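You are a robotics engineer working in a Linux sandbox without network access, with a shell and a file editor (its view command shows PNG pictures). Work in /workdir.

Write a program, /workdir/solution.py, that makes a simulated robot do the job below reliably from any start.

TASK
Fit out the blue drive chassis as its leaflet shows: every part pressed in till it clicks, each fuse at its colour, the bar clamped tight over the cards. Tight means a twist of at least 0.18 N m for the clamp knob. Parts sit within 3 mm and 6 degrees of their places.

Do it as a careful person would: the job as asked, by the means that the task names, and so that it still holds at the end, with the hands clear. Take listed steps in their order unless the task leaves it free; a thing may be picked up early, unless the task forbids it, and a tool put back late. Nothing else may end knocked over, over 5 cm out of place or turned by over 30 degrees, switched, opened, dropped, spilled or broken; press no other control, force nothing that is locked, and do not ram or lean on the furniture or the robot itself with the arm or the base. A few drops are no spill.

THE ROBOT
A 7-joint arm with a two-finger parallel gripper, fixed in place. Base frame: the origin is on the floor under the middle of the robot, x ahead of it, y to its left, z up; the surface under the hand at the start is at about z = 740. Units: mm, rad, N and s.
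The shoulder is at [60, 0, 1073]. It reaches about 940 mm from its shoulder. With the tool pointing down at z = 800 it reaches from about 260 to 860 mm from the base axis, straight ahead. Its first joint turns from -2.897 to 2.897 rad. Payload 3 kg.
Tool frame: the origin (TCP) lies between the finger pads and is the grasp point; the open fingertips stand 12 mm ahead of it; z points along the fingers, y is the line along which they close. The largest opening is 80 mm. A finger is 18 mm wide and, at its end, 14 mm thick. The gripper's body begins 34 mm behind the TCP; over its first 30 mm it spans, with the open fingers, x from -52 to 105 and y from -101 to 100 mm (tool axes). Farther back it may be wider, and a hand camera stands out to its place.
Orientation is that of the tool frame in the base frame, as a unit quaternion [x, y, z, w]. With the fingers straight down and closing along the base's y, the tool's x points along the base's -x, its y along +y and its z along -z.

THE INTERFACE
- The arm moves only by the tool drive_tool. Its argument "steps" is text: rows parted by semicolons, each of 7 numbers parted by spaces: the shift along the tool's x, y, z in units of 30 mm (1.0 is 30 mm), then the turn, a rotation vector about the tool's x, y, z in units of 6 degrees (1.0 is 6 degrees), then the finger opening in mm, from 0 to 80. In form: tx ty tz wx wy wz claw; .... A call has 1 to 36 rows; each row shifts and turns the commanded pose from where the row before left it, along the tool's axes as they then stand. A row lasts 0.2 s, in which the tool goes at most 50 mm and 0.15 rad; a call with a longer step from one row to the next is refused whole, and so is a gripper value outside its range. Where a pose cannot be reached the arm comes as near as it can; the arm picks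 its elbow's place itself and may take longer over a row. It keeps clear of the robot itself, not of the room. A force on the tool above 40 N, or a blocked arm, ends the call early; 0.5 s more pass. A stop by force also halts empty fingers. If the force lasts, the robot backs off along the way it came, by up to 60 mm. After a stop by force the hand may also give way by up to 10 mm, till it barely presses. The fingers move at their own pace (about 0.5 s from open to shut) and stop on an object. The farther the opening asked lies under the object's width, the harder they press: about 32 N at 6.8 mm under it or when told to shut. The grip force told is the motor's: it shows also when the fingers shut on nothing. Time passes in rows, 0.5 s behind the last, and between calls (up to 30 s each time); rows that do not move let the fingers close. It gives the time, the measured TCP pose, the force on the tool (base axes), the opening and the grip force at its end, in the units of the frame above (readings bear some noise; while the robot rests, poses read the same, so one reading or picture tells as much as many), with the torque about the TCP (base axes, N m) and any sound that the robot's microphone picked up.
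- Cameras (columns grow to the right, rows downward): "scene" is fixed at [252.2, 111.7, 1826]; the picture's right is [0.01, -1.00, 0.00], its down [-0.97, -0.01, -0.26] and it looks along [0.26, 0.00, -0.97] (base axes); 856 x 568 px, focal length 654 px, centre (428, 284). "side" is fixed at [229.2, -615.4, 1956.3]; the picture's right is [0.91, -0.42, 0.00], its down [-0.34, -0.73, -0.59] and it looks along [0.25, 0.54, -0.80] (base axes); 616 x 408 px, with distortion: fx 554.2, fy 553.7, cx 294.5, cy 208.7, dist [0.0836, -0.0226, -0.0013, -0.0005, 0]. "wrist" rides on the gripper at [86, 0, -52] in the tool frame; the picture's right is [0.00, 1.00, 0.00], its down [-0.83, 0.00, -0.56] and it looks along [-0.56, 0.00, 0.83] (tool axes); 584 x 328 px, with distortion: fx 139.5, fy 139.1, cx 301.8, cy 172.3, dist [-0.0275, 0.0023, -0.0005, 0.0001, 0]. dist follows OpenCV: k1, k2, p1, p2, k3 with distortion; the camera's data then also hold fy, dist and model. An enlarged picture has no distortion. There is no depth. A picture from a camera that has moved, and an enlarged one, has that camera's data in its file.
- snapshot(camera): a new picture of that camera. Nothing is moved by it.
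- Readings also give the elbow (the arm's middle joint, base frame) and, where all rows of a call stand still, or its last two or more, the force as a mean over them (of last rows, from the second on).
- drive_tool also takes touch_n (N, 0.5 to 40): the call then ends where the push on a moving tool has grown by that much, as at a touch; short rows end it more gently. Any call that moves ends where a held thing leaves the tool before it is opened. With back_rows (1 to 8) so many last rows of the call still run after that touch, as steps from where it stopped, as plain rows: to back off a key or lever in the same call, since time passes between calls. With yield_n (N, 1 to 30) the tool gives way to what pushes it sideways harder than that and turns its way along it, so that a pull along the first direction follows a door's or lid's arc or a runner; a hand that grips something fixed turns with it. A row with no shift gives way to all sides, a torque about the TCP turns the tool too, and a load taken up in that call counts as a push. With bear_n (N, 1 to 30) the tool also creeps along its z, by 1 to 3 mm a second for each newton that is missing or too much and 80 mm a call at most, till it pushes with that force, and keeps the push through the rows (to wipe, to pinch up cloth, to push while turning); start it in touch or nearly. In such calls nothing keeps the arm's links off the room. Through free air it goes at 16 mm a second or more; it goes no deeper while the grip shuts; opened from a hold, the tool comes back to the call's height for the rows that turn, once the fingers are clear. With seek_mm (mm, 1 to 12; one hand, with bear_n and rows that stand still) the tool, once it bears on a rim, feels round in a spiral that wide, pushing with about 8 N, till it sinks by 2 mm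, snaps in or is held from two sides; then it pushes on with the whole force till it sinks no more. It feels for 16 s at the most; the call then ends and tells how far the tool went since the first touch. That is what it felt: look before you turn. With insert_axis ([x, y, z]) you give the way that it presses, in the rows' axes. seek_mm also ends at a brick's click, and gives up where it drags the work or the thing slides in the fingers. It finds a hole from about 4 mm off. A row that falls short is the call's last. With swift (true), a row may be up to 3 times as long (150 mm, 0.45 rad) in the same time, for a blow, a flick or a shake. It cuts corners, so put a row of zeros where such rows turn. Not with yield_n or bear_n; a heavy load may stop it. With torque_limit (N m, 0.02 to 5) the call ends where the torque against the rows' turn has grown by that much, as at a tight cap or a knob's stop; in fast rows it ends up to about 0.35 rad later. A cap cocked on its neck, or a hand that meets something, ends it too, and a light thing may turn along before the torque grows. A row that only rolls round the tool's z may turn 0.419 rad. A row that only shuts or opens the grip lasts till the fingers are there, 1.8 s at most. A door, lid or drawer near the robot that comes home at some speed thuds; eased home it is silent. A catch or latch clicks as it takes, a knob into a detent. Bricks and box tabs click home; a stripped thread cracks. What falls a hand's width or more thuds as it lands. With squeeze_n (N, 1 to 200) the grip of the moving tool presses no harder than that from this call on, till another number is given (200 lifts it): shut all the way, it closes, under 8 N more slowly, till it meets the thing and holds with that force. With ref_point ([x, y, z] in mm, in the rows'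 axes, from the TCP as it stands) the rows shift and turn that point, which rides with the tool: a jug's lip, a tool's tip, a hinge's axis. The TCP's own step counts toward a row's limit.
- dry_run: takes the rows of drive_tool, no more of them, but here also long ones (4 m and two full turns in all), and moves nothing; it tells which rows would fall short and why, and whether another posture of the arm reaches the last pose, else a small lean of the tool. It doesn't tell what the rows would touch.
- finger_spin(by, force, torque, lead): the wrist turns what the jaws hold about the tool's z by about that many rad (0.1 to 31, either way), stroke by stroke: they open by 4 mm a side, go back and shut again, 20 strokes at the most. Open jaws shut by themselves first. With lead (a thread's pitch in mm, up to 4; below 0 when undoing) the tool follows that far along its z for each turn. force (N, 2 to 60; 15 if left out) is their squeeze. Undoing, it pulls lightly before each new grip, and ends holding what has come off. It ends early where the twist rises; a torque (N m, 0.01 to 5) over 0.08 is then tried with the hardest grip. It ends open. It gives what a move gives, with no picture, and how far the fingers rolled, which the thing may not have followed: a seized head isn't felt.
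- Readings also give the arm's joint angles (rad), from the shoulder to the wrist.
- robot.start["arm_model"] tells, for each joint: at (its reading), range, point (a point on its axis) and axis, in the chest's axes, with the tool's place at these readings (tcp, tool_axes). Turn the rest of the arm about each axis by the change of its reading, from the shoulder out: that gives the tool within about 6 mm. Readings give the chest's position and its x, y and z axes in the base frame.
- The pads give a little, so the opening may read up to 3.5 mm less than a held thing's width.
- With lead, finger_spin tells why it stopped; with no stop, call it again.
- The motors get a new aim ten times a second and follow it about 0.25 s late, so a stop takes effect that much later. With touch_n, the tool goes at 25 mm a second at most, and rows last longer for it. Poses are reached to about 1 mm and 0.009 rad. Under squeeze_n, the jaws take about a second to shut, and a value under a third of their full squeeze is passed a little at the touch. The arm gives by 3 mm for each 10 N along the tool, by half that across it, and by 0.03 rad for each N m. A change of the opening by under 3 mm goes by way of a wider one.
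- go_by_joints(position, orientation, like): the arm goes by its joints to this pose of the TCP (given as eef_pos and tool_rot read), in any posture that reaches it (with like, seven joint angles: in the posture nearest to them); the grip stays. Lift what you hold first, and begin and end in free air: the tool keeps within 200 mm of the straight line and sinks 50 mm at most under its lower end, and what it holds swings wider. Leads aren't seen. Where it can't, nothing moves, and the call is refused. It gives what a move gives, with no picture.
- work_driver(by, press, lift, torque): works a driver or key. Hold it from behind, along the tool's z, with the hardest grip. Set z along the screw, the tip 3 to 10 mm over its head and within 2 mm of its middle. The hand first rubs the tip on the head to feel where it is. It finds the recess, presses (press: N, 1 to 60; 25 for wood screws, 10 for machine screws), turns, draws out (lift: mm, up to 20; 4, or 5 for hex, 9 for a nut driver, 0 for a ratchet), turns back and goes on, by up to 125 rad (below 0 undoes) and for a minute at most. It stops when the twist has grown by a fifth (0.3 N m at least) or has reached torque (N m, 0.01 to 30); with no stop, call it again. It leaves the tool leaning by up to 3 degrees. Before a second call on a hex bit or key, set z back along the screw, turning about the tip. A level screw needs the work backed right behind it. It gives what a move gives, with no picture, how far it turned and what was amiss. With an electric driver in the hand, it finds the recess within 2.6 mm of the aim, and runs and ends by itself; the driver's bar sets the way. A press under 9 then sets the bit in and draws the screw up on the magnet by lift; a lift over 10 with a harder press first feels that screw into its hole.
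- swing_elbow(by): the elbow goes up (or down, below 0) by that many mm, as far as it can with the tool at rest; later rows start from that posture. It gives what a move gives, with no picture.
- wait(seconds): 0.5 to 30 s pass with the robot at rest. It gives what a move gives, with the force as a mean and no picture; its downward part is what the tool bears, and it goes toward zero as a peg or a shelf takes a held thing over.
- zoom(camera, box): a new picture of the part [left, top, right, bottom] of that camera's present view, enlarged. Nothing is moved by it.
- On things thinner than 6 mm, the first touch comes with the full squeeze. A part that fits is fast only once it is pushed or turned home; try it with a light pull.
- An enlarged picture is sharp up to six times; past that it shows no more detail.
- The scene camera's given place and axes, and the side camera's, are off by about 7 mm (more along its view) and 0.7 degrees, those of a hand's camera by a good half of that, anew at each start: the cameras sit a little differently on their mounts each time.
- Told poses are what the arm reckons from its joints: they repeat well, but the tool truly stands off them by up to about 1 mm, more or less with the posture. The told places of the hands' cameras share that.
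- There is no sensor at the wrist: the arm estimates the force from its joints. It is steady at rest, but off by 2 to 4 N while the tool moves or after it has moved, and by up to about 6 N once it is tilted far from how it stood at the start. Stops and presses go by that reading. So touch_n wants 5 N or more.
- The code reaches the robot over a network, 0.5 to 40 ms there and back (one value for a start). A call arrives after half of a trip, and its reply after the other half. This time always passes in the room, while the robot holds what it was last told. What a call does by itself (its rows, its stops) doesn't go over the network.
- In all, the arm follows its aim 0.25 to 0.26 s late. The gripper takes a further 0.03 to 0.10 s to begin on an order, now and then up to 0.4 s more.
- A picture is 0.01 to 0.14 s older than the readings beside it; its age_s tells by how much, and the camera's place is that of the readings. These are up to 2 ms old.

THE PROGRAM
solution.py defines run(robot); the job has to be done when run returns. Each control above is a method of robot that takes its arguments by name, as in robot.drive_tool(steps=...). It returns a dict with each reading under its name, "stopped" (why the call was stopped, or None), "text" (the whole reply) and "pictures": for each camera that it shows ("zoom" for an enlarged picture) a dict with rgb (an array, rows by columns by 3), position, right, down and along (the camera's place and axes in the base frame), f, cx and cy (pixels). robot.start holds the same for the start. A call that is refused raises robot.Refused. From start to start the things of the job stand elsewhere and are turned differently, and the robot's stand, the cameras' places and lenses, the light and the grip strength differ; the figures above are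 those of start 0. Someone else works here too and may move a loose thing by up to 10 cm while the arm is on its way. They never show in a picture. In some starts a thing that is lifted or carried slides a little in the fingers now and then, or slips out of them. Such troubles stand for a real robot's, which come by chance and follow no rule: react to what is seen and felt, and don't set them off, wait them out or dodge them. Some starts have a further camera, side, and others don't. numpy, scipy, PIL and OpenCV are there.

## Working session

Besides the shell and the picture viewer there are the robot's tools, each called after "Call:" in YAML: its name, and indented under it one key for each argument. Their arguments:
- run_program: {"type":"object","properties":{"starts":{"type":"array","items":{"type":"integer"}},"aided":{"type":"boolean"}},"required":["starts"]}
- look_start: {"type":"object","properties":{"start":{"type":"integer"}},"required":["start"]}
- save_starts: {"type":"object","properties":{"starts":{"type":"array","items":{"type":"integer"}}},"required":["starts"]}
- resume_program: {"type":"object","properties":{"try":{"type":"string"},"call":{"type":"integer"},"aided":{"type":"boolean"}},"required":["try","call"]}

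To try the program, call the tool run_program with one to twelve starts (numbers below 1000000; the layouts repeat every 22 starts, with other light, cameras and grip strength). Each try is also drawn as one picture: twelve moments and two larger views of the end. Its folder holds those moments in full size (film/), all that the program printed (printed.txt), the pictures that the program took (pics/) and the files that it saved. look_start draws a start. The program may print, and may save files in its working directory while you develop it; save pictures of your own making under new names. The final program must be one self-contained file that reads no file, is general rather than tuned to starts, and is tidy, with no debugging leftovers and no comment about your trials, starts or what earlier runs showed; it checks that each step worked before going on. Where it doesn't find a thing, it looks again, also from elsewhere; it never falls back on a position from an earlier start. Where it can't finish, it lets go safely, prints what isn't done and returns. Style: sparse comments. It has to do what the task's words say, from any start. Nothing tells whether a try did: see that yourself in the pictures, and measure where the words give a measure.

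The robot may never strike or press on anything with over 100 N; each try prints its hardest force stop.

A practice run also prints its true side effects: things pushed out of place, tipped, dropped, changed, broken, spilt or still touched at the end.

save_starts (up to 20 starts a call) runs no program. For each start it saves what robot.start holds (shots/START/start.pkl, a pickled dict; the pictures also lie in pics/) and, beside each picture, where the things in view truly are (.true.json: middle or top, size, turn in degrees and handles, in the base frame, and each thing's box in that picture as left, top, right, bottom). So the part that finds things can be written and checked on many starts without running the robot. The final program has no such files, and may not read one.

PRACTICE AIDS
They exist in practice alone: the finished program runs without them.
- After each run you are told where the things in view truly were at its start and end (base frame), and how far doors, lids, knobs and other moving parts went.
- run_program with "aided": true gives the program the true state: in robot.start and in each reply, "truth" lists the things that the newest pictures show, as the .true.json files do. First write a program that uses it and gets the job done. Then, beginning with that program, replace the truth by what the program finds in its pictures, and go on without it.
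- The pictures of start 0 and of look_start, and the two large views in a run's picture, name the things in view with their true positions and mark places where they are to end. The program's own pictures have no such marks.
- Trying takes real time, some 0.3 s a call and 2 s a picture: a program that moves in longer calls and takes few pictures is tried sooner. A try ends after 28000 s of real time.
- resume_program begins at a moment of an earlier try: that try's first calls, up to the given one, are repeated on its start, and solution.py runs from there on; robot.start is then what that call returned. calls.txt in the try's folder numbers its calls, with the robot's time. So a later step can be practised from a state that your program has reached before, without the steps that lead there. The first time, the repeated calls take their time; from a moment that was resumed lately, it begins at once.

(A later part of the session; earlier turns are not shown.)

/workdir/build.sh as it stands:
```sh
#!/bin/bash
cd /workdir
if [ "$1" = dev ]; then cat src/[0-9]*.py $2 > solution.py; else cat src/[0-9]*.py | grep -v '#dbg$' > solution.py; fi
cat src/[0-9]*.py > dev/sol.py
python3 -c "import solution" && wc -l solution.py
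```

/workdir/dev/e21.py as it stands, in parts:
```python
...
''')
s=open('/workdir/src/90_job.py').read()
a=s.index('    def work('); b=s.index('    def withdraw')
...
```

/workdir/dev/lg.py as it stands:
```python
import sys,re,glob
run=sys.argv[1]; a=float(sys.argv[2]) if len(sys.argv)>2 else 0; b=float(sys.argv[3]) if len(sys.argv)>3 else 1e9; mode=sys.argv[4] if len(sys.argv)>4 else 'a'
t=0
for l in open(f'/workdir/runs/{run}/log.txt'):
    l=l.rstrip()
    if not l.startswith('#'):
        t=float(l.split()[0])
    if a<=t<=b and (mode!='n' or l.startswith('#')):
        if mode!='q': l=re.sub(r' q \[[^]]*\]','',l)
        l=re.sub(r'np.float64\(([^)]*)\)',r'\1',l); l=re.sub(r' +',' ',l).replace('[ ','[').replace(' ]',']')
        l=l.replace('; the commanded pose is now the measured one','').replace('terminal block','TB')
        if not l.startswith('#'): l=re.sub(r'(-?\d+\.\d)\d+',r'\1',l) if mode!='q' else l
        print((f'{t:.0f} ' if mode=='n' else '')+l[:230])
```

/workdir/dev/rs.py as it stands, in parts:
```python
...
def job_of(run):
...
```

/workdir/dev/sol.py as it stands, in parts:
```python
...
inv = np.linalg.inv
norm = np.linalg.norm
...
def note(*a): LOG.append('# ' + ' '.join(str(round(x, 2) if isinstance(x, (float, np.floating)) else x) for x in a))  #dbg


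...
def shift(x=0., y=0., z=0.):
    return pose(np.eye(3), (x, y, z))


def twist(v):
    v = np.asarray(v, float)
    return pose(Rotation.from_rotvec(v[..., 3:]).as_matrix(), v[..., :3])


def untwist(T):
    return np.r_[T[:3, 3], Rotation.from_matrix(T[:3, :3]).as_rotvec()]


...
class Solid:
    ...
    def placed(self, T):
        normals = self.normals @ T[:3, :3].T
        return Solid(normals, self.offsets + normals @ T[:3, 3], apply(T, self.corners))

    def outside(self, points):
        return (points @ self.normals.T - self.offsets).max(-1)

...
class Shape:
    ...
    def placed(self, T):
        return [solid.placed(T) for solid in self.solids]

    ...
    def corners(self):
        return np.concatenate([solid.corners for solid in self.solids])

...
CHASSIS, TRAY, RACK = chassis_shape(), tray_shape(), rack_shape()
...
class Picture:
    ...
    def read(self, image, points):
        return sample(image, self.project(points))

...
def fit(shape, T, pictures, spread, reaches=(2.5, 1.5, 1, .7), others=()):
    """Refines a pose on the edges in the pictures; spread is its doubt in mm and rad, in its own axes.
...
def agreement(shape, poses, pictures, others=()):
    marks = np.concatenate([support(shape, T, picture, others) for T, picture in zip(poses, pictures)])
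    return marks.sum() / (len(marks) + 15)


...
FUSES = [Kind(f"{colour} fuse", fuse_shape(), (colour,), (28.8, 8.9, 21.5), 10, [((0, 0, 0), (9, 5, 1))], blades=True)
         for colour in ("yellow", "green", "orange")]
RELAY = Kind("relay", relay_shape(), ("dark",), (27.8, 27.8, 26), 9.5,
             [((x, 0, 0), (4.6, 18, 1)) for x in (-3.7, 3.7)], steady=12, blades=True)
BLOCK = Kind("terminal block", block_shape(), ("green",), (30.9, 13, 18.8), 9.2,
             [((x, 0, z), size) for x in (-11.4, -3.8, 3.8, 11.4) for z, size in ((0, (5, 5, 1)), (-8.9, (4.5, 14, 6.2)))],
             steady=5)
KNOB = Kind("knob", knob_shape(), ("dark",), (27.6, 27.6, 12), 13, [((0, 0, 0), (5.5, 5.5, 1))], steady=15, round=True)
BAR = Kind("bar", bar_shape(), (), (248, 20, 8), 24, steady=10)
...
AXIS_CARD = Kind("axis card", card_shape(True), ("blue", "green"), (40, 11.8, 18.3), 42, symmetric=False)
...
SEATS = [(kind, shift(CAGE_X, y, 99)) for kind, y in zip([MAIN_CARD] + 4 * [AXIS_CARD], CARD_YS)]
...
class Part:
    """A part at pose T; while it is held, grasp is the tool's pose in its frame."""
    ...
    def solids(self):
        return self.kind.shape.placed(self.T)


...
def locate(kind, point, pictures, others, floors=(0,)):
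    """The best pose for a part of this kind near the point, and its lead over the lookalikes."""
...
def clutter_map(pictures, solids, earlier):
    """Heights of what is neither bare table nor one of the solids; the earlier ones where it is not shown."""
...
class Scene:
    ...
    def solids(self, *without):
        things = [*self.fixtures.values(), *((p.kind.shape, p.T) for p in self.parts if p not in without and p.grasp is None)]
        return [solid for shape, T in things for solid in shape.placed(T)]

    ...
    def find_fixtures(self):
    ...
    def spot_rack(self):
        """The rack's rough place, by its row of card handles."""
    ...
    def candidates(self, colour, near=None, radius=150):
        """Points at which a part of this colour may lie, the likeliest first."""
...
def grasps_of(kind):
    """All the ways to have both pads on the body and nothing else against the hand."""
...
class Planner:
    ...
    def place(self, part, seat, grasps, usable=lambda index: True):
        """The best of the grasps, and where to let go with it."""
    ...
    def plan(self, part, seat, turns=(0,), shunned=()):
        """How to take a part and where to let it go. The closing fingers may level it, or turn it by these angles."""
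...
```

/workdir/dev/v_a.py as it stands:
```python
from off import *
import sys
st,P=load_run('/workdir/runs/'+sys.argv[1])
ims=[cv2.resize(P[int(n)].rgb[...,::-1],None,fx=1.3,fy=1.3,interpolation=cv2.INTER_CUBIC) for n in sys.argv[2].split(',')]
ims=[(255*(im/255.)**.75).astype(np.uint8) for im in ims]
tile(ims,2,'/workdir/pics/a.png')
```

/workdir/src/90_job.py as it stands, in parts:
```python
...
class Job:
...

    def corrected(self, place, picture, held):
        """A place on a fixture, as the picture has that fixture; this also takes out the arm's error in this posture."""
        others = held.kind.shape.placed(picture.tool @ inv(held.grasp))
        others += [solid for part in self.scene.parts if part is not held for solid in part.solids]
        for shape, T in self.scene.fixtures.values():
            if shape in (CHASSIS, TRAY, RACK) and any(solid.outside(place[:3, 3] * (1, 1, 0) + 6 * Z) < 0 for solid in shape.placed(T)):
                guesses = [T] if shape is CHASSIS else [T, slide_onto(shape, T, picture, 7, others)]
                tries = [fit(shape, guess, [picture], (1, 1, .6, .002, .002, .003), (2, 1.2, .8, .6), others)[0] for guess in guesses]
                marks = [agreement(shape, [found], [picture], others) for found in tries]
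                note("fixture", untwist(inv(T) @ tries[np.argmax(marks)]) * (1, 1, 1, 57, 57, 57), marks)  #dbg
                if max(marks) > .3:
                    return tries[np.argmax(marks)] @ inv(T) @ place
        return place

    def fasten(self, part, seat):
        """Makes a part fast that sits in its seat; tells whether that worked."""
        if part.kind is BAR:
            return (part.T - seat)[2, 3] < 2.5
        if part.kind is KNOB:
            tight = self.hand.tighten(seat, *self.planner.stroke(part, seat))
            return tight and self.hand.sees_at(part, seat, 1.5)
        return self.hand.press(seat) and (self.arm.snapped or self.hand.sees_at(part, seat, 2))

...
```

```bash
cd /workdir; python3 - <<'EOF'
import re
s=open('src/90_job.py').read()
a=s.index('    def corrected('); b=s.index('    def fasten(')
s=s[:a]+'''    def corrected(self, place, picture, held):
        """A place on a fixture, as the picture has that fixture; this also takes out the arm's error in this posture."""
        others = held.kind.shape.placed(picture.tool @ inv(held.grasp))
        others += [solid for part in self.scene.parts if part is not held for solid in part.solids]
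        foot = place[:3, 3] * (1, 1, 0) + 6 * Z
        for name, (shape, T) in self.scene.fixtures.items():
            if shape in (CHASSIS, TRAY, RACK) and any(solid.outside(foot) < 0 for solid in shape.placed(T)):
                guesses = [T @ shift(x, y) for x, y in product((0,) if shape is CHASSIS else (0, -3, 3), repeat=2)]
                tries = [fit(shape, guess, [picture], (1, 1, .6, .002, .002, .003), (2, 1.2, .8, .6), others)[0]
                         for guess in guesses]
                mark, found = max(((agreement(shape, [U], [picture], others), U) for U in tries), key=lambda match: match[0])
                note(name, untwist(inv(T) @ found) * (1, 1, 1, 57, 57, 57), mark)  #dbg
                if mark > .3:
                    if shape is not CHASSIS and norm((found - T)[:2, 3]) > 2:
                        self.scene.fixtures[name] = (shape, T @ twist(untwist(inv(T) @ found) * (1, 1, 0, 0, 0, 1)))
                    return found @ inv(T) @ place
        return place

'''+s[b:]
open('src/90_job.py','w').write(s)
EOF
./build.sh dev
```

```text
2431 solution.py
```

Call:
run_program:
  starts: [47,35,36,38]

```text
start 47: the program ran to its end; ended at 1417 s after 893 calls; force stops 0; side effects: none; picture: runs/022_start47/film.png
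truly, at the start (base frame, mm): retaining bar middle [567.0, 56.0, 756.0], turned -91.0 degrees; main card middle [646.0, 331.0, 788.0], turned -78.0 degrees; axis card middle [634.0, 387.0, 788.0], turned -78.0 degrees; axis card middle [659.0, 269.0, 788.0], turned -78.0 degrees; axis card middle [640.0, 357.0, 788.0], turned -78.0 degrees; axis card middle [653.0, 299.0, 788.0], turned -78.0 degrees; yellow fuse middle [610.0, -190.0, 763.0], turned -90.0 degrees; green fuse middle [632.0, -294.0, 744.0], turned 103.0 degrees; orange fuse middle [648.0, -94.0, 744.0], turned 171.0 degrees; relay middle [842.0, -320.0, 758.0], turned 115.0 degrees; relay middle [722.0, -319.0, 758.0], turned -12.0 degrees; terminal block middle [500.0, 128.0, 754.0], turned -121.0 degrees; terminal block middle [479.0, 26.0, 754.0], turned 175.0 degrees; terminal block middle [824.0, -177.0, 754.0], turned -178.0 degrees; terminal block middle [437.0, 44.0, 754.0], turned 91.0 degrees; clamp knob middle [841.0, 385.0, 748.0], turned -13.0 degrees
truly, at the end (base frame, mm): retaining bar middle [750.0, 75.0, 844.0], turned -90.0 degrees; main card middle [750.0, 139.0, 797.0], turned -90.0 degrees; axis card middle [751.0, 104.0, 798.0], turned -90.0 degrees; axis card middle [751.0, 41.0, 798.0], turned -90.0 degrees; axis card middle [750.0, 73.0, 797.0], turned -90.0 degrees; axis card middle [750.0, 8.0, 797.0], turned -90.0 degrees; yellow fuse middle [653.0, 200.0, 770.0], turned 90.0 degrees; green fuse middle [653.0, 173.0, 769.0], turned -90.0 degrees; orange fuse middle [652.0, 146.0, 770.0], turned 90.0 degrees; relay middle [653.0, 63.0, 772.0], turned 90.0 degrees; relay middle [652.0, 108.0, 772.0], turned 90.0 degrees; terminal block middle [652.0, 0.0, 768.0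], turned -90.0 degrees; terminal block middle [652.0, -54.0, 768.0], turned -90.0 degrees; terminal block middle [652.0, -27.0, 768.0], turned 91.0 degrees; terminal block middle [652.0, 27.0, 768.0], turned -90.0 degrees; clamp knob middle [750.0, -37.0, 856.0], turned -63.0 degrees
At 805 s the terminal block did not sit in the fingers as expected.
At 1150 s the knob did not sit in the fingers as expected.
The chassis is fitted out.
cpu 144 MB 1876

start 35: the program ran to its end; ended at 1296 s after 772 calls; force stops 0; side effects: none; picture: runs/022_start35/film.png
truly, at the start (base frame, mm): retaining bar middle [379.0, 462.0, 756.0], turned -50.0 degrees; main card middle [250.0, 756.0, 788.0], turned -64.0 degrees; axis card middle [225.0, 807.0, 788.0], turned -64.0 degrees; axis card middle [277.0, 699.0, 788.0], turned -64.0 degrees; axis card middle [238.0, 780.0, 788.0], turned -64.0 degrees; axis card middle [264.0, 726.0, 788.0], turned -64.0 degrees; yellow fuse middle [601.0, 332.0, 763.0], turned -45.0 degrees; green fuse middle [634.0, 300.0, 763.0], turned -45.0 degrees; orange fuse middle [569.0, 365.0, 763.0], turned -45.0 degrees; relay middle [372.0, 382.0, 758.0], turned 147.0 degrees; relay middle [656.0, 226.0, 758.0], turned 118.0 degrees; terminal block middle [790.0, 346.0, 754.0], turned -90.0 degrees; terminal block middle [519.0, 308.0, 754.0], turned 148.0 degrees; terminal block middle [489.0, 355.0, 754.0], turned 126.0 degrees; terminal block middle [800.0, 386.0, 746.0], turned -57.0 degrees; clamp knob middle [74.0, 619.0, 748.0], turned -62.0 degrees
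truly, at the end (base frame, mm): retaining bar middle [513.0, 618.0, 844.0], turned -45.0 degrees; main card middle [468.0, 665.0, 797.0], turned -45.0 degrees; axis card middle [560.0, 573.0, 797.0], turned -45.0 degrees; axis card middle [492.0, 640.0, 797.0], turned -45.0 degrees; axis card middle [537.0, 595.0, 797.0], turned -45.0 degrees; axis card middle [515.0, 617.0, 798.0], turned -45.0 degrees; yellow fuse middle [355.0, 638.0, 770.0], turned -45.0 degrees; green fuse middle [374.0, 619.0, 770.0], turned -45.0 degrees; orange fuse middle [393.0, 600.0, 769.0], turned -45.0 degrees; relay middle [452.0, 542.0, 772.0], turned -45.0 degrees; relay middle [420.0, 573.0, 771.0], turned 135.0 degrees; terminal block middle [515.0, 477.0, 768.0], turned -45.0 degrees; terminal block middle [496.0, 496.0, 768.0], turned 135.0 degrees; terminal block middle [477.0, 515.0, 768.0], turned -45.0 degrees; terminal block middle [873.0, 393.0, 746.0], turned -55.0 degrees; clamp knob middle [592.0, 540.0, 856.0], turned 125.0 degrees
At 396 s the arm was stopped at the end of its reach.
At 467 s the arm was stopped at the end of its reach.
At 508 s the orange fuse slipped out of the fingers.
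At 737 s the fingers did not get hold of the terminal block.
At 753 s the terminal block is no longer where it was.
Not fitted: terminal block.
cpu 133 MB 1817

start 36: the program ran to its end; ended at 2785 s after 1860 calls; force stops 18, the hardest at 46 N; side effects: none; picture: runs/022_start36/film.png
truly, at the start (base frame, mm): retaining bar middle [540.0, 41.0, 756.0], turned -94.0 degrees; main card middle [677.0, 334.0, 788.0], turned -81.0 degrees; axis card middle [668.0, 390.0, 788.0], turned -81.0 degrees; axis card middle [686.0, 272.0, 788.0], turned -81.0 degrees; axis card middle [672.0, 361.0, 788.0], turned -81.0 degrees; axis card middle [682.0, 301.0, 788.0], turned -81.0 degrees; yellow fuse middle [610.0, -190.0, 763.0], turned -90.0 degrees; green fuse middle [523.0, -324.0, 744.0], turned 125.0 degrees; orange fuse middle [486.0, -95.0, 744.0], turned 127.0 degrees; relay middle [732.0, -98.0, 760.0], turned 90.0 degrees; relay middle [494.0, -192.0, 758.0], turned 107.0 degrees; terminal block middle [479.0, -71.0, 754.0], turned -101.0 degrees; terminal block middle [419.0, -203.0, 754.0], turned 108.0 degrees; terminal block middle [848.0, -187.0, 754.0], turned 8.0 degrees; terminal block middle [642.0, -90.0, 754.0], turned -70.0 degrees; clamp knob middle [493.0, 240.0, 748.0], turned -140.0 degrees
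truly, at the end (base frame, mm): retaining bar middle [540.0, 41.0, 756.0], turned -95.0 degrees; main card middle [751.0, 140.0, 797.0], turned -90.0 degrees; axis card middle [750.0, 41.0, 797.0], turned -90.0 degrees; axis card middle [751.0, 73.0, 797.0], turned -90.0 degrees; axis card middle [751.0, 8.0, 798.0], turned -90.0 degrees; axis card middle [751.0, 105.0, 797.0], turned -90.0 degrees; yellow fuse middle [653.0, 200.0, 769.0], turned 90.0 degrees; green fuse middle [653.0, 173.0, 769.0], turned 90.0 degrees; orange fuse middle [653.0, 146.0, 769.0], turned -90.0 degrees; relay middle [762.0, -104.0, 754.0], turned 152.0 degrees; relay middle [652.0, 108.0, 771.0], turned 90.0 degrees; terminal block middle [652.0, 27.0, 768.0], turned 90.0 degrees; terminal block middle [652.0, -54.0, 768.0], turned -89.0 degrees; terminal block middle [652.0, 0.0, 768.0], turned 90.0 degrees; terminal block middle [646.0, -114.0, 746.0], turned -115.0 degrees; clamp knob middle [493.0, 240.0, 748.0], turned -140.0 degrees
he stop); the commanded pose is now the measured one.
At 1326 s the arm was stopped in row 2: the force on the tool passed its limit at 40 N (the readings are from after the stop); the commanded pose is now the measured one.
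At 1367 s the arm was stopped in row 2: the force on the tool passed its limit at 46 N (the readings are from after the stop); the commanded pose is now the measured one.
At 1416 s the arm was stopped in row 3: the force on the tool passed its limit at 40 N (the readings are from after the stop); the commanded pose is now the measured one.
At 1476 s the arm was stopped in row 3: the force on the tool passed its limit at 40 N (the readings are from after the stop); the commanded pose is now the measured one.
At 1538 s the arm was stopped in row 7: the force on the tool passed its limit at 40 N (the readings are from after the stop); the commanded pose is now the measured one.
At 1594 s the arm was stopped in row 3: the force on the tool passed its limit at 40 N (the readings are from after the stop); the commanded pose is now the measured one.
At 1647 s the terminal block slipped out of the fingers.
At 1730 s the arm was stopped in row 3: the force on the tool passed its limit at 40 N (the readings are from after the stop); the commanded pose is now the measured one.
At 1796 s the terminal block did not go in.
At 1895 s the terminal block did not sit in the fingers as expected.
At 2070 s the terminal block did not go in.
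At 2140 s the terminal block is no longer where it was.
At 2307 s the arm was stopped in row 7: the force on the tool passed its limit at 40 N (the readings are from after the stop); the commanded pose is now the measured one.
At 2364 s the arm was stopped in row 7: the force on the tool passed its limit at 40 N (the readings are from after the stop); the commanded pose is now the measured one.
At 2439 s the terminal block did not go in.
At 2515 s the terminal block did not go in.
Traceback (most recent call last):
  File "solution.py", line 2422, in run
    job.work()
    ~~~~~~~~^^
  File "solution.py", line 2408, in work
    self.complete(i)
    ~~~~~~~~~~~~~^^^
  File "solution.py", line 2386, in complete
    part = self.fill(*SEATS[i])
  File "solution.py", line 2358, in fill
    if self.arm.reading["time_s"] > 2700: raise RuntimeError("too long")  #dbg
                                          ^^^^^^^^^^^^^^^^^^^^^^^^^^^^^^
RuntimeError: too long
Not fitted: relay, terminal block, bar, knob, knob.
cpu 508 MB 1877

start 38: the program did not end by itself; ended at 821 s after 598 calls; force stops 0; side effects: none; picture: runs/022_start38/film.png
truly, at the start (base frame, mm): retaining bar middle [533.0, 119.0, 756.0], turned -91.0 degrees; main card middle [643.0, 385.0, 788.0], turned -81.0 degrees; axis card middle [633.0, 442.0, 788.0], turned -81.0 degrees; axis card middle [653.0, 323.0, 788.0], turned -81.0 degrees; axis card middle [638.0, 412.0, 788.0], turned -81.0 degrees; axis card middle [648.0, 353.0, 788.0], turned -81.0 degrees; yellow fuse middle [610.0, -140.0, 763.0], turned -90.0 degrees; green fuse middle [578.0, -265.0, 744.0], turned -95.0 degrees; orange fuse middle [610.0, -94.0, 763.0], turned -90.0 degrees; relay middle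 [522.0, -193.0, 758.0], turned -87.0 degrees; relay middle [823.0, -230.0, 754.0], turned -115.0 degrees; terminal block middle [472.0, 112.0, 754.0], turned 85.0 degrees; terminal block middle [496.0, -99.0, 754.0], turned -57.0 degrees; terminal block middle [795.0, -271.0, 746.0], turned -178.0 degrees; terminal block middle [483.0, -14.0, 754.0], turned 175.0 degrees; clamp knob middle [813.0, 399.0, 748.0], turned 15.0 degrees
truly, at the end (base frame, mm): retaining bar middle [533.0, 119.0, 756.0], turned -91.0 degrees; main card middle [751.0, 190.0, 797.0], turned -90.0 degrees; axis card middle [751.0, 155.0, 797.0], turned -90.0 degrees; axis card middle [751.0, 59.0, 797.0], turned -90.0 degrees; axis card middle [751.0, 123.0, 797.0], turned -90.0 degrees; axis card middle [751.0, 91.0, 797.0], turned -90.0 degrees; yellow fuse middle [652.0, 250.0, 770.0], turned 90.0 degrees; green fuse middle [653.0, 223.0, 769.0], turned -90.0 degrees; orange fuse middle [653.0, 196.0, 769.0], turned 90.0 degrees; relay middle [653.0, 158.0, 771.0], turned -90.0 degrees; relay middle [653.0, 114.0, 772.0], turned 90.0 degrees; terminal block middle [652.0, 77.0, 768.0], turned 90.0 degrees; terminal block middle [652.0, 50.0, 768.0], turned -90.0 degrees; terminal block middle [479.0, -106.0, 754.0], turned 90.0 degrees; terminal block middle [652.0, 23.0, 768.0], turned 90.0 degrees; clamp knob middle [813.0, 399.0, 748.0], turned 15.0 degrees
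At 572 s the relay did not sit in the fingers as expected.
```

```bash
cd /workdir; ls runs/022_start38; cat runs/022_start38/printed.txt; tail -5 runs/022_start38/calls.txt | cut -c1-300; free -m; dmesg 2>/dev/null | tail -5; ls runs/022_start38/pics | wc -l
```

```text
calls.txt
film
film.png
pics
printed.txt
solution.py
At 572 s the relay did not sit in the fingers as expected.
594 817.1 s swing_elbow
595 817.1 s zoom
596 820.5 s drive_tool
597 821.4 s swing_elbow
598 821.4 s zoom
               total        used        free      shared  buff/cache   available
Mem:            3984         332        3619          13         258        3652
Swap:              0           0           0
258
```

View /workdir/runs/022_start38/film.png

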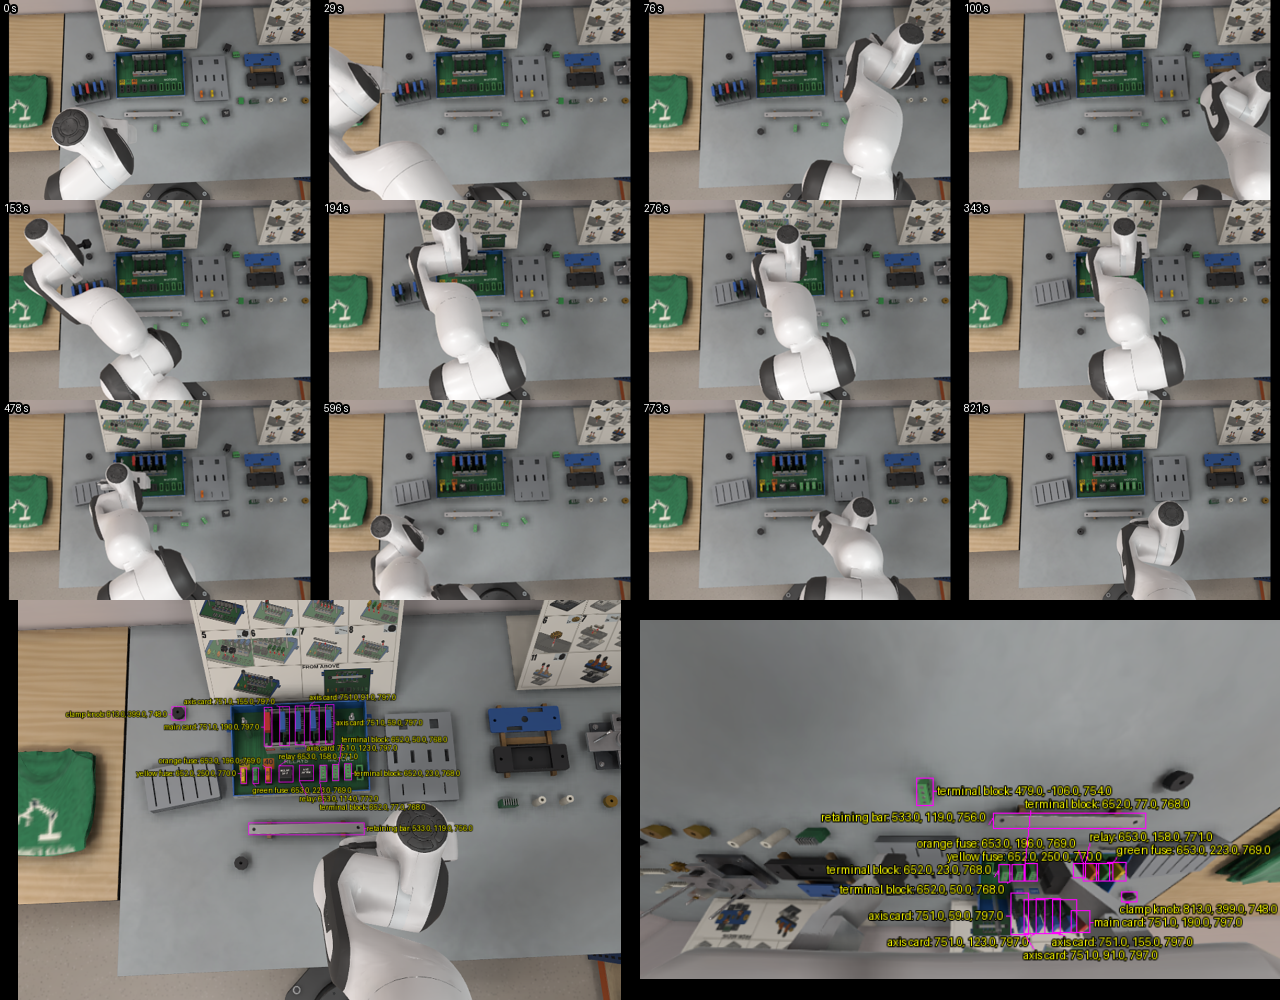

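```bash
cd /workdir/runs; ls -l --time-style=full-iso 022_start38 022_start36 022_start35 022_start47 | cut -c24-; ls -lt --time-style=full-iso 022_start38/pics | head -8; ls -ltr --time-style=full-iso 022_start38/pics | head -4; tail -40 022_start38/calls.txt | tr '\n' ';'; ulimit -a | head -20; cat /sys/fs/cgroup/memory.max /sys/fs/cgroup/memory.peak /sys/fs/cgroup/memory.events 2>/dev/null
```

```text
t   16944 1970-01-01 00:00:00.000000000 +0000 calls.txt
t    4096 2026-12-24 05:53:13.376248552 +0000 film
t 1559559 1970-01-01 00:00:00.000000000 +0000 film.png
t  133136 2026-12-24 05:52:24.292630977 +0000 log.txt
t   12288 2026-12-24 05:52:21.719471532 +0000 pics
t     321 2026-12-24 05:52:24.288246206 +0000 printed.txt
t  119974 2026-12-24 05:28:23.797502255 +0000 solution.py
t  404322 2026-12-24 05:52:24.288246206 +0000 state.pkl



t   41706 1970-01-01 00:00:00.000000000 +0000 calls.txt
t    4096 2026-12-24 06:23:10.284334456 +0000 film
t 1549351 1970-01-01 00:00:00.000000000 +0000 film.png
t  339917 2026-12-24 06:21:44.983095486 +0000 log.txt
t   36864 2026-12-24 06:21:34.068666932 +0000 pics
t    3734 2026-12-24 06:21:44.980330378 +0000 printed.txt
t  119974 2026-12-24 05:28:23.633491181 +0000 solution.py
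t  602966 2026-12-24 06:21:44.980330378 +0000 state.pkl



t   12856 1970-01-01 00:00:00.000000000 +0000 calls.txt
t    4096 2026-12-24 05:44:36.220223829 +0000 film
t 1482744 1970-01-01 00:00:00.000000000 +0000 film.png
t   12288 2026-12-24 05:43:55.731694113 +0000 pics
t      59 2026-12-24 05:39:22.640208838 +0000 printed.txt
t  119974 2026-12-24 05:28:21.265763052 +0000 solution.py



t   19711 1970-01-01 00:00:00.000000000 +0000 calls.txt
t    4096 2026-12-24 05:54:45.488252956 +0000 film
t 1634548 1970-01-01 00:00:00.000000000 +0000 film.png
t  153022 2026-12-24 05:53:58.116781575 +0000 log.txt
t   12288 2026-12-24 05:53:56.196871825 +0000 pics
t     170 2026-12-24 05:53:58.112250691 +0000 printed.txt
t  119974 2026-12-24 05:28:21.473669952 +0000 solution.py
t  412900 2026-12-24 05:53:58.112250691 +0000 state.pkl
total 28048
-rw-r--r-- 1 agent agent    196 1970-01-01 00:00:00.000000000 +0000 000_scene.json
-rw-r--r-- 1 agent agent 586168 1970-01-01 00:00:00.000000000 +0000 000_scene.png
-rw-r--r-- 1 agent agent    276 1970-01-01 00:00:00.000000000 +0000 000_side.json
-rw-r--r-- 1 agent agent 374678 1970-01-01 00:00:00.000000000 +0000 000_side.png
-rw-r--r-- 1 agent agent    269 1970-01-01 00:00:00.000000000 +0000 000_wrist.json
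-rw-r--r-- 1 agent agent 235369 1970-01-01 00:00:00.000000000 +0000 000_wrist.png
-rw-r--r-- 1 agent agent    191 1970-01-01 00:00:00.000000000 +0000 002_zoom.json
total 28048
-rw-r--r-- 1 agent agent 186072 1970-01-01 00:00:00.000000000 +0000 648_zoom.png
-rw-r--r-- 1 agent agent    193 1970-01-01 00:00:00.000000000 +0000 648_zoom.json
-rw-r--r-- 1 agent agent 192481 1970-01-01 00:00:00.000000000 +0000 645_zoom.png
559 777.1 s drive_tool;560 778.2 s drive_tool;561 779.5 s drive_tool;562 781.5 s drive_tool;563 782.3 s swing_elbow;564 782.3 s zoom;565 784.1 s drive_tool;566 784.9 s swing_elbow;567 785.0 s zoom;568 786.9 s drive_tool;569 787.8 s swing_elbow;570 787.8 s zoom;571 792.6 s drive_tool;572 793.7 s swing_elbow;573 793.7 s zoom;574 794.5 s drive_tool;575 795.2 s drive_tool;576 796.5 s drive_tool;577 797.6 s drive_tool;578 799.0 s drive_tool;579 799.9 s drive_tool;580 799.9 s zoom;581 803.4 s drive_tool;582 804.7 s swing_elbow;583 804.7 s zoom;584 805.5 s drive_tool;585 806.2 s drive_tool;586 807.6 s drive_tool;587 808.3 s drive_tool;588 810.2 s drive_tool;589 811.7 s drive_tool;590 813.7 s drive_tool;591 814.5 s swing_elbow;592 814.5 s zoom;593 816.3 s drive_tool;594 817.1 s swing_elbow;595 817.1 s zoom;596 820.5 s drive_tool;597 821.4 s swing_elbow;598 821.4 s zoom;real-time non-blocking time  (microseconds, -R) unlimited
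core file size              (blocks, -c) 0
data seg size               (kbytes, -d) unlimited
scheduling priority                 (-e) 0
file size                   (blocks, -f) unlimited
pending signals                     (-i) 15873
max locked memory           (kbytes, -l) 8192
max memory size             (kbytes, -m) unlimited
open files                          (-n) 20000
pipe size                (512 bytes, -p) 8
POSIX message queues         (bytes, -q) 819200
real-time priority                  (-r) 0
stack size                  (kbytes, -s) 8192
cpu time                   (seconds, -t) unlimited
max user processes                  (-u) 15873
virtual memory              (kbytes, -v) unlimited
file locks                          (-x) unlimited
```

```bash
cd /workdir/dev; cat rs.py; cat > m1.py <<'EOF'
import resource,tracemalloc
from rs import *
job,st,P=job_of('022_start35')
def mb(tag): print(tag,resource.getrusage(0).ru_maxrss//1000,tracemalloc.get_traced_memory()[1]//1e6); tracemalloc.reset_peak()
tracemalloc.start(); mb('load')
for k in (RELAY,BLOCK,KNOB,AXIS_CARD,BAR,FUSES[0]):
    g=grasps_of(k); mb(('grasps',k.name,len(g.poses)))
for k in (RELAY,BLOCK,KNOB,FUSES[0]):
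    p=Part(k,shift(-250,0,-k.shape.corners[:,2].min())); job.scene.parts.append(p)
    seat=[s for kk,s in SEATS if kk is k][0]
    job.planner.plan(p,seat); mb(('plan',k.name))
    job.planner.plan(p,seat,job.TURNS); mb(('plan turns',k.name)); job.scene.parts.pop()
job.scene.pictures=P[:40]
job.scene.candidates('green'); mb('cand')
job.scene.spot_rack(); mb('rack')
job.scene.find_fixtures(); mb('fix')
clutter_map(P[7:18],job.scene.solids(),job.scene.clutter); mb('clutter')
locate(RELAY,np.array([-56.,33,35]),P[3:6],[],[12,17,22]); mb('locate')
EOF
python3 m1.py
```

```text
from off import *
K={k.name:k for k in CLICKING+[BAR,KNOB]}
S={'chassis':CHASSIS,'wall':WALL,'leaflet':LEAFLET,'other leaflet':LEAFLET,'tray':TRAY,'rack':RACK,'rests':RESTS}
def job_of(run):
    d='/workdir/runs/'+run; n=int(run.split('start')[1])
    st,P=load_run(d)
    class R: start=pickle.load(open(f'/workdir/shots/{n if n<40 else n%22}/start.pkl','rb'))
    job=Job(R); job.arm.set_frame(st['frame'],st['lens']); sc=job.scene
    sc.clutter=cv2.resize(st['clutter'],Ground.SIZE[::-1],interpolation=cv2.INTER_NEAREST)
    sc.fixtures={k:(S[k],T) for k,T in st['fix'].items()}
    sc.parts=[Part(K[n],T,m) for n,T,m in st['parts']]
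    return job,st,P
def show(g):
    im=np.clip(g.height*2.5,0,255).astype(np.uint8)[::-1,::-1]
    cv2.imwrite('/workdir/pics/a.png',cv2.applyColorMap(im,cv2.COLORMAP_TURBO))
load 175 0.0
('grasps', 'relay', 99748) 553 349.0
('grasps', 'terminal block', 86124) 553 275.0
('grasps', 'knob', 98940) 553 287.0
('grasps', 'axis card', 24018) 767 558.0
('grasps', 'bar', 14780) 767 374.0
('grasps', 'yellow fuse', 84840) 767 307.0
('plan', 'relay') 1478 1317.0
('plan turns', 'relay') 1549 1350.0
('plan', 'terminal block') 1549 1042.0
('plan turns', 'terminal block') 1549 1066.0
('plan', 'knob') 1549 884.0
('plan turns', 'knob') 1549 939.0
('plan', 'yellow fuse') 1549 1072.0
('plan turns', 'yellow fuse') 1549 1097.0
cand 1549 297.0
rack 1549 363.0
fix 1549 391.0
clutter 1549 414.0
locate 1549 415.0
```

```bash
cd /workdir; python3 dev/lg.py 022_start35 370 900 n | grep -v -e spots | cut -c1-200
```

```text
371 # pushed to 0.6 True
374 # DONE yellow fuse 80.05
374 # plan green fuse [-98.84 -310.93 28.08] cost 0.07 home True tilt 4.65 opening 20.9 [0.61 0. -3.78]
385 # sight 62 green fuse [-0.68 1.03 0.04 -0.19 0.09 -0.1] 77 0.94
391 # in hand 63 green fuse [-0.06 0.11 -0.48 -0.18 -0.3 0.03] merit 0.71 moved 0.62
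391 # deliver -0.07 True [-56.5 98. 45.4] 0.0 4.47
391 # fallback route
396 # TROUBLE the arm was stopped at the end of its reach
396 # deliver 9.02 False [-23.93 -321.51 38.93] 0.09 4.49
407 # in hand 64 green fuse [0.06 -0.05 0.2 0.02 0.24 -0.01] merit 0.78 moved 0.31
407 # tray [0.11 -0.28 0.28 0.03 -0.01 -0.11] 0.72
419 # confirm green fuse [-23.54 -322.25 28.8] 0.82
419 # found green fuse [-23.78 -321.52 28.72] up [-0. 0.03 1.] yaw 179.48 merit 0.82
419 # plan green fuse [-23.78 -321.52 28.72] cost 0.45 home True tilt 5.03 opening 20.9 [-0.61 0. -3.78]
426 # sight 68 green fuse [0.13 -0.42 -0.03 -0.36 0.18 0.61] 77 0.94
432 # in hand 69 green fuse [0.01 -0.05 -0.24 0.05 -0.2 -0.02] merit 0.76 moved 0.3
432 # deliver 0.27 True [-56.5 98. 45.4] 0.0 4.73
440 # in hand 70 green fuse [-0. 0.03 -0.27 0. -0.29 0.] merit 0.78 moved 0.36
440 # chassis [-0.21 -0.49 -0.49 0.08 0.02 0.01] 0.81
444 # pushed to 0.74 True
447 # DONE green fuse 86.12
447 # plan orange fuse [-98.84 -218.8 28.36] cost 0.11 home True tilt 4.36 opening 20.9 [-0.61 0. -3.78]
458 # sight 71 orange fuse [0.21 -0.88 0. 0.01 -0.15 -0.05] 77 0.94
463 # in hand 72 orange fuse [0.02 0.12 -0.15 -0.18 0.46 0.04] merit 0.77 moved 0.4
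463 # deliver -0.36 True [-56.5 71. 45.4] 0.0 5.6
463 # fallback route
467 # TROUBLE the arm was stopped at the end of its reach
467 # deliver 9.03 False [-23.93 -321.51 38.93] 0.09 5.62
478 # in hand 73 orange fuse [0.02 -0.04 0.36 -0.02 -0.49 -0.01] merit 0.78 moved 0.51
478 # tray [-0.02 -0.16 -0.05 0.02 -0. -0.11] 0.71
491 # confirm orange fuse [-24.13 -321.71 28.77] 0.87
491 # found orange fuse [-23.8 -321.88 29.14] up [0. -0.06 1.] yaw -0.42 merit 0.87
491 # plan orange fuse [-23.8 -321.88 29.14] cost 0.77 home True tilt 5.0 opening 22.13 [0.61 0. -3.78]
500 # sight 77 orange fuse [0.21 0.67 0.02 0.23 -0.15 0.73] 77 0.83
505 # in hand 78 orange fuse [-0.03 0.08 -0.05 -0.06 -0.07 0.03] merit 0.79 moved 0.13
505 # deliver -0.43 True [-56.5 71. 45.4] 0.0 4.9
508 # TROUBLE the orange fuse slipped out of the fingers
517 # confirm orange fuse [-29.44 -254.06 38.64] -0.49
517 # examine [-29.44 -254.06 38.64] [('orange fuse', -0.18, 0.34)] [79, 81, 80]
532 # examine [-26.44 -320.06 28.12] [('orange fuse', 0.97, 0.42)] [86, 87, 81]
532 # found orange fuse [-25.91 -318.61 28.56] up [0.01 -0.01 1.] yaw 0.49 merit 0.97
532 # plan orange fuse [-25.91 -318.61 28.56] cost 0.17 home True tilt 4.48 opening 20.9 [0.61 0. -3.78]
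541 # sight 88 orange fuse [-0.7 0.66 0.07 -0.07 0.04 -0.54] 77 0.96
546 # in hand 89 orange fuse [-0.01 0.06 -0.32 0.01 -0.35 0.01] merit 0.79 moved 0.43
546 # deliver -0.07 True [-56.5 71. 45.4] 0.0 4.47
554 # in hand 90 orange fuse [0.03 0.01 -0.23 -0.01 0.02 0.01] merit 0.74 moved 0.24
554 # chassis [0.04 -0.42 -0.31 0.08 -0.01 -0.01] 0.83
558 # pushed to 1.18 False
560 # sought to -0.52 True
562 # DONE orange fuse 98.78
562 # plan relay [-135.22 -378.92 23.79] cost 0.07 home True tilt 0.32 opening 39.8 [-0. 0. -2.]
571 # sight 91 relay [0.24 -0.07 -0.31 0.17 0.23 0.2] 130 0.94
577 # in hand 92 relay [-0.13 0.08 0.24 0.11 -0.65 -0.04] merit 0.89 moved 0.63
577 # deliver 0.0 True [-56.5 33. 49.] 0.0 0.49
581 # in hand 93 relay [-0.13 -0.02 0.21 -0.05 0.14 -0.01] merit 0.85 moved 0.29
581 # chassis [-0.08 -0.59 -0.31 0.07 0.01 -0.] 0.84
587 # pushed to 1.64 False
590 # sought to -0.47 True
592 # DONE relay 102.98
592 # plan relay [-224.87 -67.59 22.71] cost 0.09 home True tilt 0.57 opening 39.8 [-0. 0. -1.]
605 # sight 94 relay [0.56 -1.04 -0.15 -0.01 -0.03 -0.35] 130 0.95
611 # in hand 95 relay [-0.19 -0.01 -0.32 0.01 1.67 0.] merit 0.9 moved 1.01
611 # deliver 0.03 True [-56.5 -12. 49.] 0.0 1.74
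619 # in hand 96 relay [-0.12 0.06 0.43 -0.01 -0.65 -0.06] merit 0.89 moved 0.75
619 # chassis [-0.22 -0.44 -0.3 0.08 0.03 -0.01] 0.85
628 # pushed to 3.64 False
631 # sought to 0.24 True
633 # DONE relay 107.28
633 # plan TB [-162.32 -169.19 19.39] cost 0.61 home True tilt 0.35 opening 21.0 [-0. 0. 0.6]
644 # sight 97 TB [-0.23 -0.58 -0.12 -0.08 0.25 -0.09] 134 0.95
650 # in hand 98 TB [0.02 0. 0.25 -0.09 0.13 0.01] merit 0.81 moved 0.3
650 # deliver -1.14 True [-56.5 -48. 42.] 0.0 0.13
656 # in hand 99 TB [0.07 0.05 -0.12 -0.02 0.42 -0.] merit 0.91 moved 0.36
656 # chassis [-0.26 -0.54 0.39 0.07 -0.01 -0.01] 0.86
664 # pushed to 6.9 False
670 # pressed -0.03 True
672 # DONE TB 111.32
672 # plan TB [44.54 -388.8 19.12] cost 2.21 home True tilt 5.59 opening 21.0 [-0.78 0. -0.43]
678 # sight 100 TB [0.09 -1.15 0.03 0.16 0.12 -0.24] 134 0.93
684 # in hand 101 TB [-0.04 0.04 -0.46 -0.04 0.95 0.04] merit 0.92 moved 0.82
684 # deliver 0.07 True [-56.5 -102. 42.] 0.0 5.73
688 # in hand 102 TB [-0.02 0.03 -0.02 -0.1 -0.17 0.04] merit 0.92 moved 0.14
688 # chassis [-0.26 -0.44 0.32 -0. -0.02 -0.01] 0.84
695 # pushed to 6.71 False
700 # pressed 0.13 True
701 # DONE TB 112.33
701 # plan TB [-174.19 -223.85 19.2] cost 0.42 home True tilt 1.65 opening 25.0 [-0. 0. 5.6]
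705 # sight 103 TB [0.31 -0.54 0.05 0.4 -0.08 -0.05] 134 0.89
711 # in hand 104 TB [-0.05 0.03 0.32 -0.13 1.02 0.] merit 0.91 moved 0.79
711 # deliver -2.7 True [-56.5 -75. 42.] 0.0 0.74
714 # in hand 105 TB [0.06 -0. -0.15 -0.02 0.2 -0.01] merit 0.9 moved 0.27
714 # chassis [-0.04 -0.31 0.03 0.05 -0.04 -0.01] 0.88
718 # pushed to 7.19 False
722 # pressed 0.09 True
723 # DONE TB 115.0
723 # plan TB [79.46 -372.36 6.96] cost 45.5 home False tilt 26.34 opening 48.24 [0. 9.06 -13.63]
730 # sight 106 TB [0.02 -0.05 -0. 0.07 0.08 -0.09] 206 0.88
737 # TROUBLE the fingers did not get hold of the TB
748 # examine [79.46 -372.36 6.96] [('TB', 1.22, 0.45)] [107, 108, 109]
748 # found TB [79.27 -372.3 7.25] up [0.01 1. 0.02] yaw -10.62 merit 1.22
748 # plan TB [79.27 -372.3 7.25] cost 49.53 home False tilt 21.32 opening 48.23 [0. 9.65 -15.04]
753 # sight 110 TB [4.75 0.05 -2.96 -0.08 0.29 0.09] 171 0.04
753 # TROUBLE the TB is no longer where it was
766 # confirm TB [79.27 -372.3 7.25] -0.3
766 # examine [79.27 -372.3 7.25] [('TB', -0.1, 0.34)] [111, 112, 113]
786 # examine [130.27 -414.3 15.66] [('green fuse', 0.3, 0.09), ('TB', 1.14, 0.34)] [119, 118, 113]
786 # found TB [135.31 -419.68 7.44] up [-0. 1. 0.01] yaw -10.29 merit 1.14
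786 # plan bar [-163.23 -15.95 15.05] cost 0.8 home True tilt 1.28 opening 32 [-0. 0. 3.]
793 # sight 120 bar [0.38 -0.22 0.01 -0. 0.04 0.05] 148 0.85
800 # deliver 0.0 True [41.5 0. 108.4] 0.0 0.16
802 # chassis [0.46 0.01 0.11 -0.06 0.04 -0.03] 0.7
812 # pushed to -0.04 False
815 # seen 123 bar [0.02 -0.57 -0.1 -0.03 0.31 0.34] 0.74
815 # DONE bar 124.6
815 # plan knob [-270.21 71.79 11.32] cost 0.04 home True tilt 4.83 opening 39.6 [0.26 0. -3.01]
825 # sight 124 knob [0.46 0.81 -0.1 -0.09 -0.03 -0.37] 82 0.93
832 # in hand 125 knob [-0.1 0.05 -0.16 0.08 -0.1 -0.02] merit 0.82 moved 0.23
832 # deliver -0.1 True [41.5 112.2 125.3] 0.0 4.77
840 # in hand 126 knob [-0.06 0. 0.02 0.04 -0.09 -0.02] merit 0.84 moved 0.09
840 # chassis [-0.16 -0.51 -0.18 -0.01 0.01 -0.01] 0.52
848 # pushed to 5.26 False
850 # seen 127 knob [0.02 -0.92 5.46 -0.15 0.16 0.08] 0.82
850 # stroke plan 0 156 96 1.12
865 # stroke [28.3, 28.3, 28.3] [0.08, 0.06, -0.03] None
877 # stroke [27.0, 27.0, 26.9] [-0.02, 0.0, -0.07] None
890 # stroke [28.5, 28.5, 28.5] [-0.14, 0.09, 0.21] None
```

```bash
cd /workdir; python3 dev/lg.py 022_start35 386 404 q; echo; python3 dev/lg.py 022_start35 722 742 q;  python3 dev/v_a.py 022_start35 106,107,110,119
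```

```text
386.2 [-98.26 -310.15 54.78] tilt [-0.15 4.5] yaw -179.7 err [0.71 -0.15 0.04] F [0.4, 0.8, -0.8] Tz 0.12 w 21.1 0.0 q [0.45, 0.723, 0.042, 1.742, -0.072, 0.754, -3.398]
387.5 [-98.05 -310.13 34.98] tilt [-0.15 4.5] yaw -179.7 err [0.91 -0.19 -0.11] F [-1.1, 0.3, 0.5] Tz 0.21 w 21.1 0.2 q [0.449, 0.763, 0.044, 1.73, -0.079, 0.724, -3.393]
388.6 [-98.12 -310.06 34.88] tilt [-0.15 4.5] yaw -179.7 err [0.84 -0.12 -0.21] F [-1.6, 0.0, -0.1] Tz 0.16 w 8.3 41.8 q [0.449, 0.763, 0.044, 1.731, -0.079, 0.724, -3.393]
390.0 [-99.03 -310.08 56.68] tilt [-0.15 4.5] yaw -179.7 err [-0.07 -0.14 -0.41] F [-0.7, -0.4, -0.6] Tz -0.02 w 8.2 42.2 q [0.442, 0.717, 0.051, 1.747, -0.08, 0.756, -3.393]
390.9 [-98.82 -309.72 56.68] tilt [-0.15 4.5] yaw -179.7 err [0.14 0.21 -0.41] F [-0.6, -0.4, -0.4] Tz 0.01 w 8.2 42.3 q [0.442, 0.717, 0.051, 1.745, -0.08, 0.756, -3.393]
# in hand 63 green fuse [-0.06 0.11 -0.48 -0.18 -0.3 0.03] merit 0.71 moved 0.62
# deliver -0.07 True [-56.5 98. 45.4] 0.0 4.47
# fallback route
395.5 [-84.77 -164.42 96.75] tilt [-0.13 1.42] yaw -116.0 err [-26.8 -262.31 33.83] F [-1.3, 0.6, 0.6] Tz 0.12 w 8.2 41.7 q [-0.356, 1.552, 1.501, 1.765, -1.55, 1.518, -3.641] out of reach, approached as far as the arm can: row 12
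# TROUBLE the arm was stopped at the end of its reach
# deliver 9.02 False [-23.93 -321.51 38.93] 0.09 4.49

722.0 [-55.96 -75.13 54.04] tilt [-0.07 -0.13] yaw -0.1 err [0.38 -0.12 4.59] F [-2.2, -2.6, 8.9] Tz 0.21 w 0.0 32.5 q [0.798, 0.731, 0.056, 1.749, -0.058, 0.66, 0.099] heard: snap
# pressed 0.09 True
723.1 [-56.23 -74.81 70.03] tilt [0.04 -0.17] yaw -0.1 err [0.1 0.2 0.59] F [0.1, 0.2, 0.5] Tz -0.08 w 0.0 32.4 q [0.796, 0.698, 0.059, 1.759, -0.056, 0.682, 0.099]
# DONE TB 115.0
# plan TB [79.46 -372.36 6.96] cost 45.5 home False tilt 26.34 opening 48.24 [0. 9.06 -13.63]
724.9 [-56.72 -74.99 85.24] tilt [0.08 -0.06] yaw -0.1 err [-0.39 0.02 -0.72] F [0.6, 0.5, -0.1] Tz -0.02 w 0.0 33.1 q [0.794, 0.667, 0.063, 1.766, -0.056, 0.707, 0.099]
730.2 [77.54 -368.54 46.94] tilt [-24.6 -9.45] yaw 109.3 err [-0.21 -0.28 0.99] F [-0.4, -0.3, 0.2] Tz 0.19 w 47.8 0.0 q [0.485, 1.264, 0.099, 0.853, -0.632, 0.836, -1.803]
# sight 106 TB [0.02 -0.05 -0. 0.07 0.08 -0.09] 206 0.88
731.0 [78.03 -367.51 33.24] tilt [-24.6 -9.45] yaw 109.3 err [0.27 0.76 1.31] F [-0.4, -0.6, -0.1] Tz 0.05 w 47.8 0.1 q [0.49, 1.304, 0.096, 0.813, -0.63, 0.834, -1.803]
731.7 [77.25 -368.85 31.84] tilt [-24.6 -9.45] yaw 109.3 err [-0.35 -0.12 0.7] F [-0.4, -0.6, -0.2] Tz 0.11 w 47.8 0.0 q [0.489, 1.304, 0.096, 0.817, -0.63, 0.831, -1.803]
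733.0 [77.88 -368.68 16.64] tilt [-24.63 -9.43] yaw 109.1 err [0.13 0. 1.53] F [-2.0, -1.6, -0.2] Tz 0.22 w 47.8 0.0 q [0.494, 1.358, 0.093, 0.757, -0.627, 0.834, -1.808]
734.2 [78.02 -368.54 16.34] tilt [-24.63 -9.43] yaw 109.1 err [0.27 0.14 1.23] F [-1.8, -1.5, -0.1] Tz 0.16 w 37.1 41.7 q [0.494, 1.358, 0.093, 0.757, -0.627, 0.834, -1.808]
735.3 [78.02 -368.54 16.34] tilt [-24.63 -9.43] yaw 109.1 err [0.27 0.14 1.23] F [-1.7, -1.6, -0.2] Tz 0.16 w 48.2 0.1 q [0.494, 1.358, 0.093, 0.757, -0.627, 0.834, -1.808]
736.6 [77.96 -368.69 41.44] tilt [-24.63 -9.43] yaw 109.1 err [0.36 0.04 0.3] F [-0.8, 0.4, -0.2] Tz -0.17 w 48.2 0.1 q [0.487, 1.281, 0.098, 0.836, -0.63, 0.834, -1.805]
# TROUBLE the fingers did not get hold of the TB
738.6 [43.04 -297.09 184.69] tilt [-0.17 -0.3] yaw 119.7 err [-0.71 -0.25 0.64] F [-0.3, 0.0, 0.1] Tz 0.11 w 80.0 0.1 q [0.333, 0.976, 0.4, 0.998, -0.349, 1.222, -2.189]
739.7 [43.11 -297.02 184.49] tilt [-0.17 -0.3] yaw 119.7 err [-0.39 -0.09 0.22] F [-0.3, -0.5, -0.4] Tz 0.1 w 80.0 0.0 q [0.45, 0.946, 0.185, 1.002, -0.161, 1.201, -2.26] out of reach, approached as far as the arm can: row 1
```

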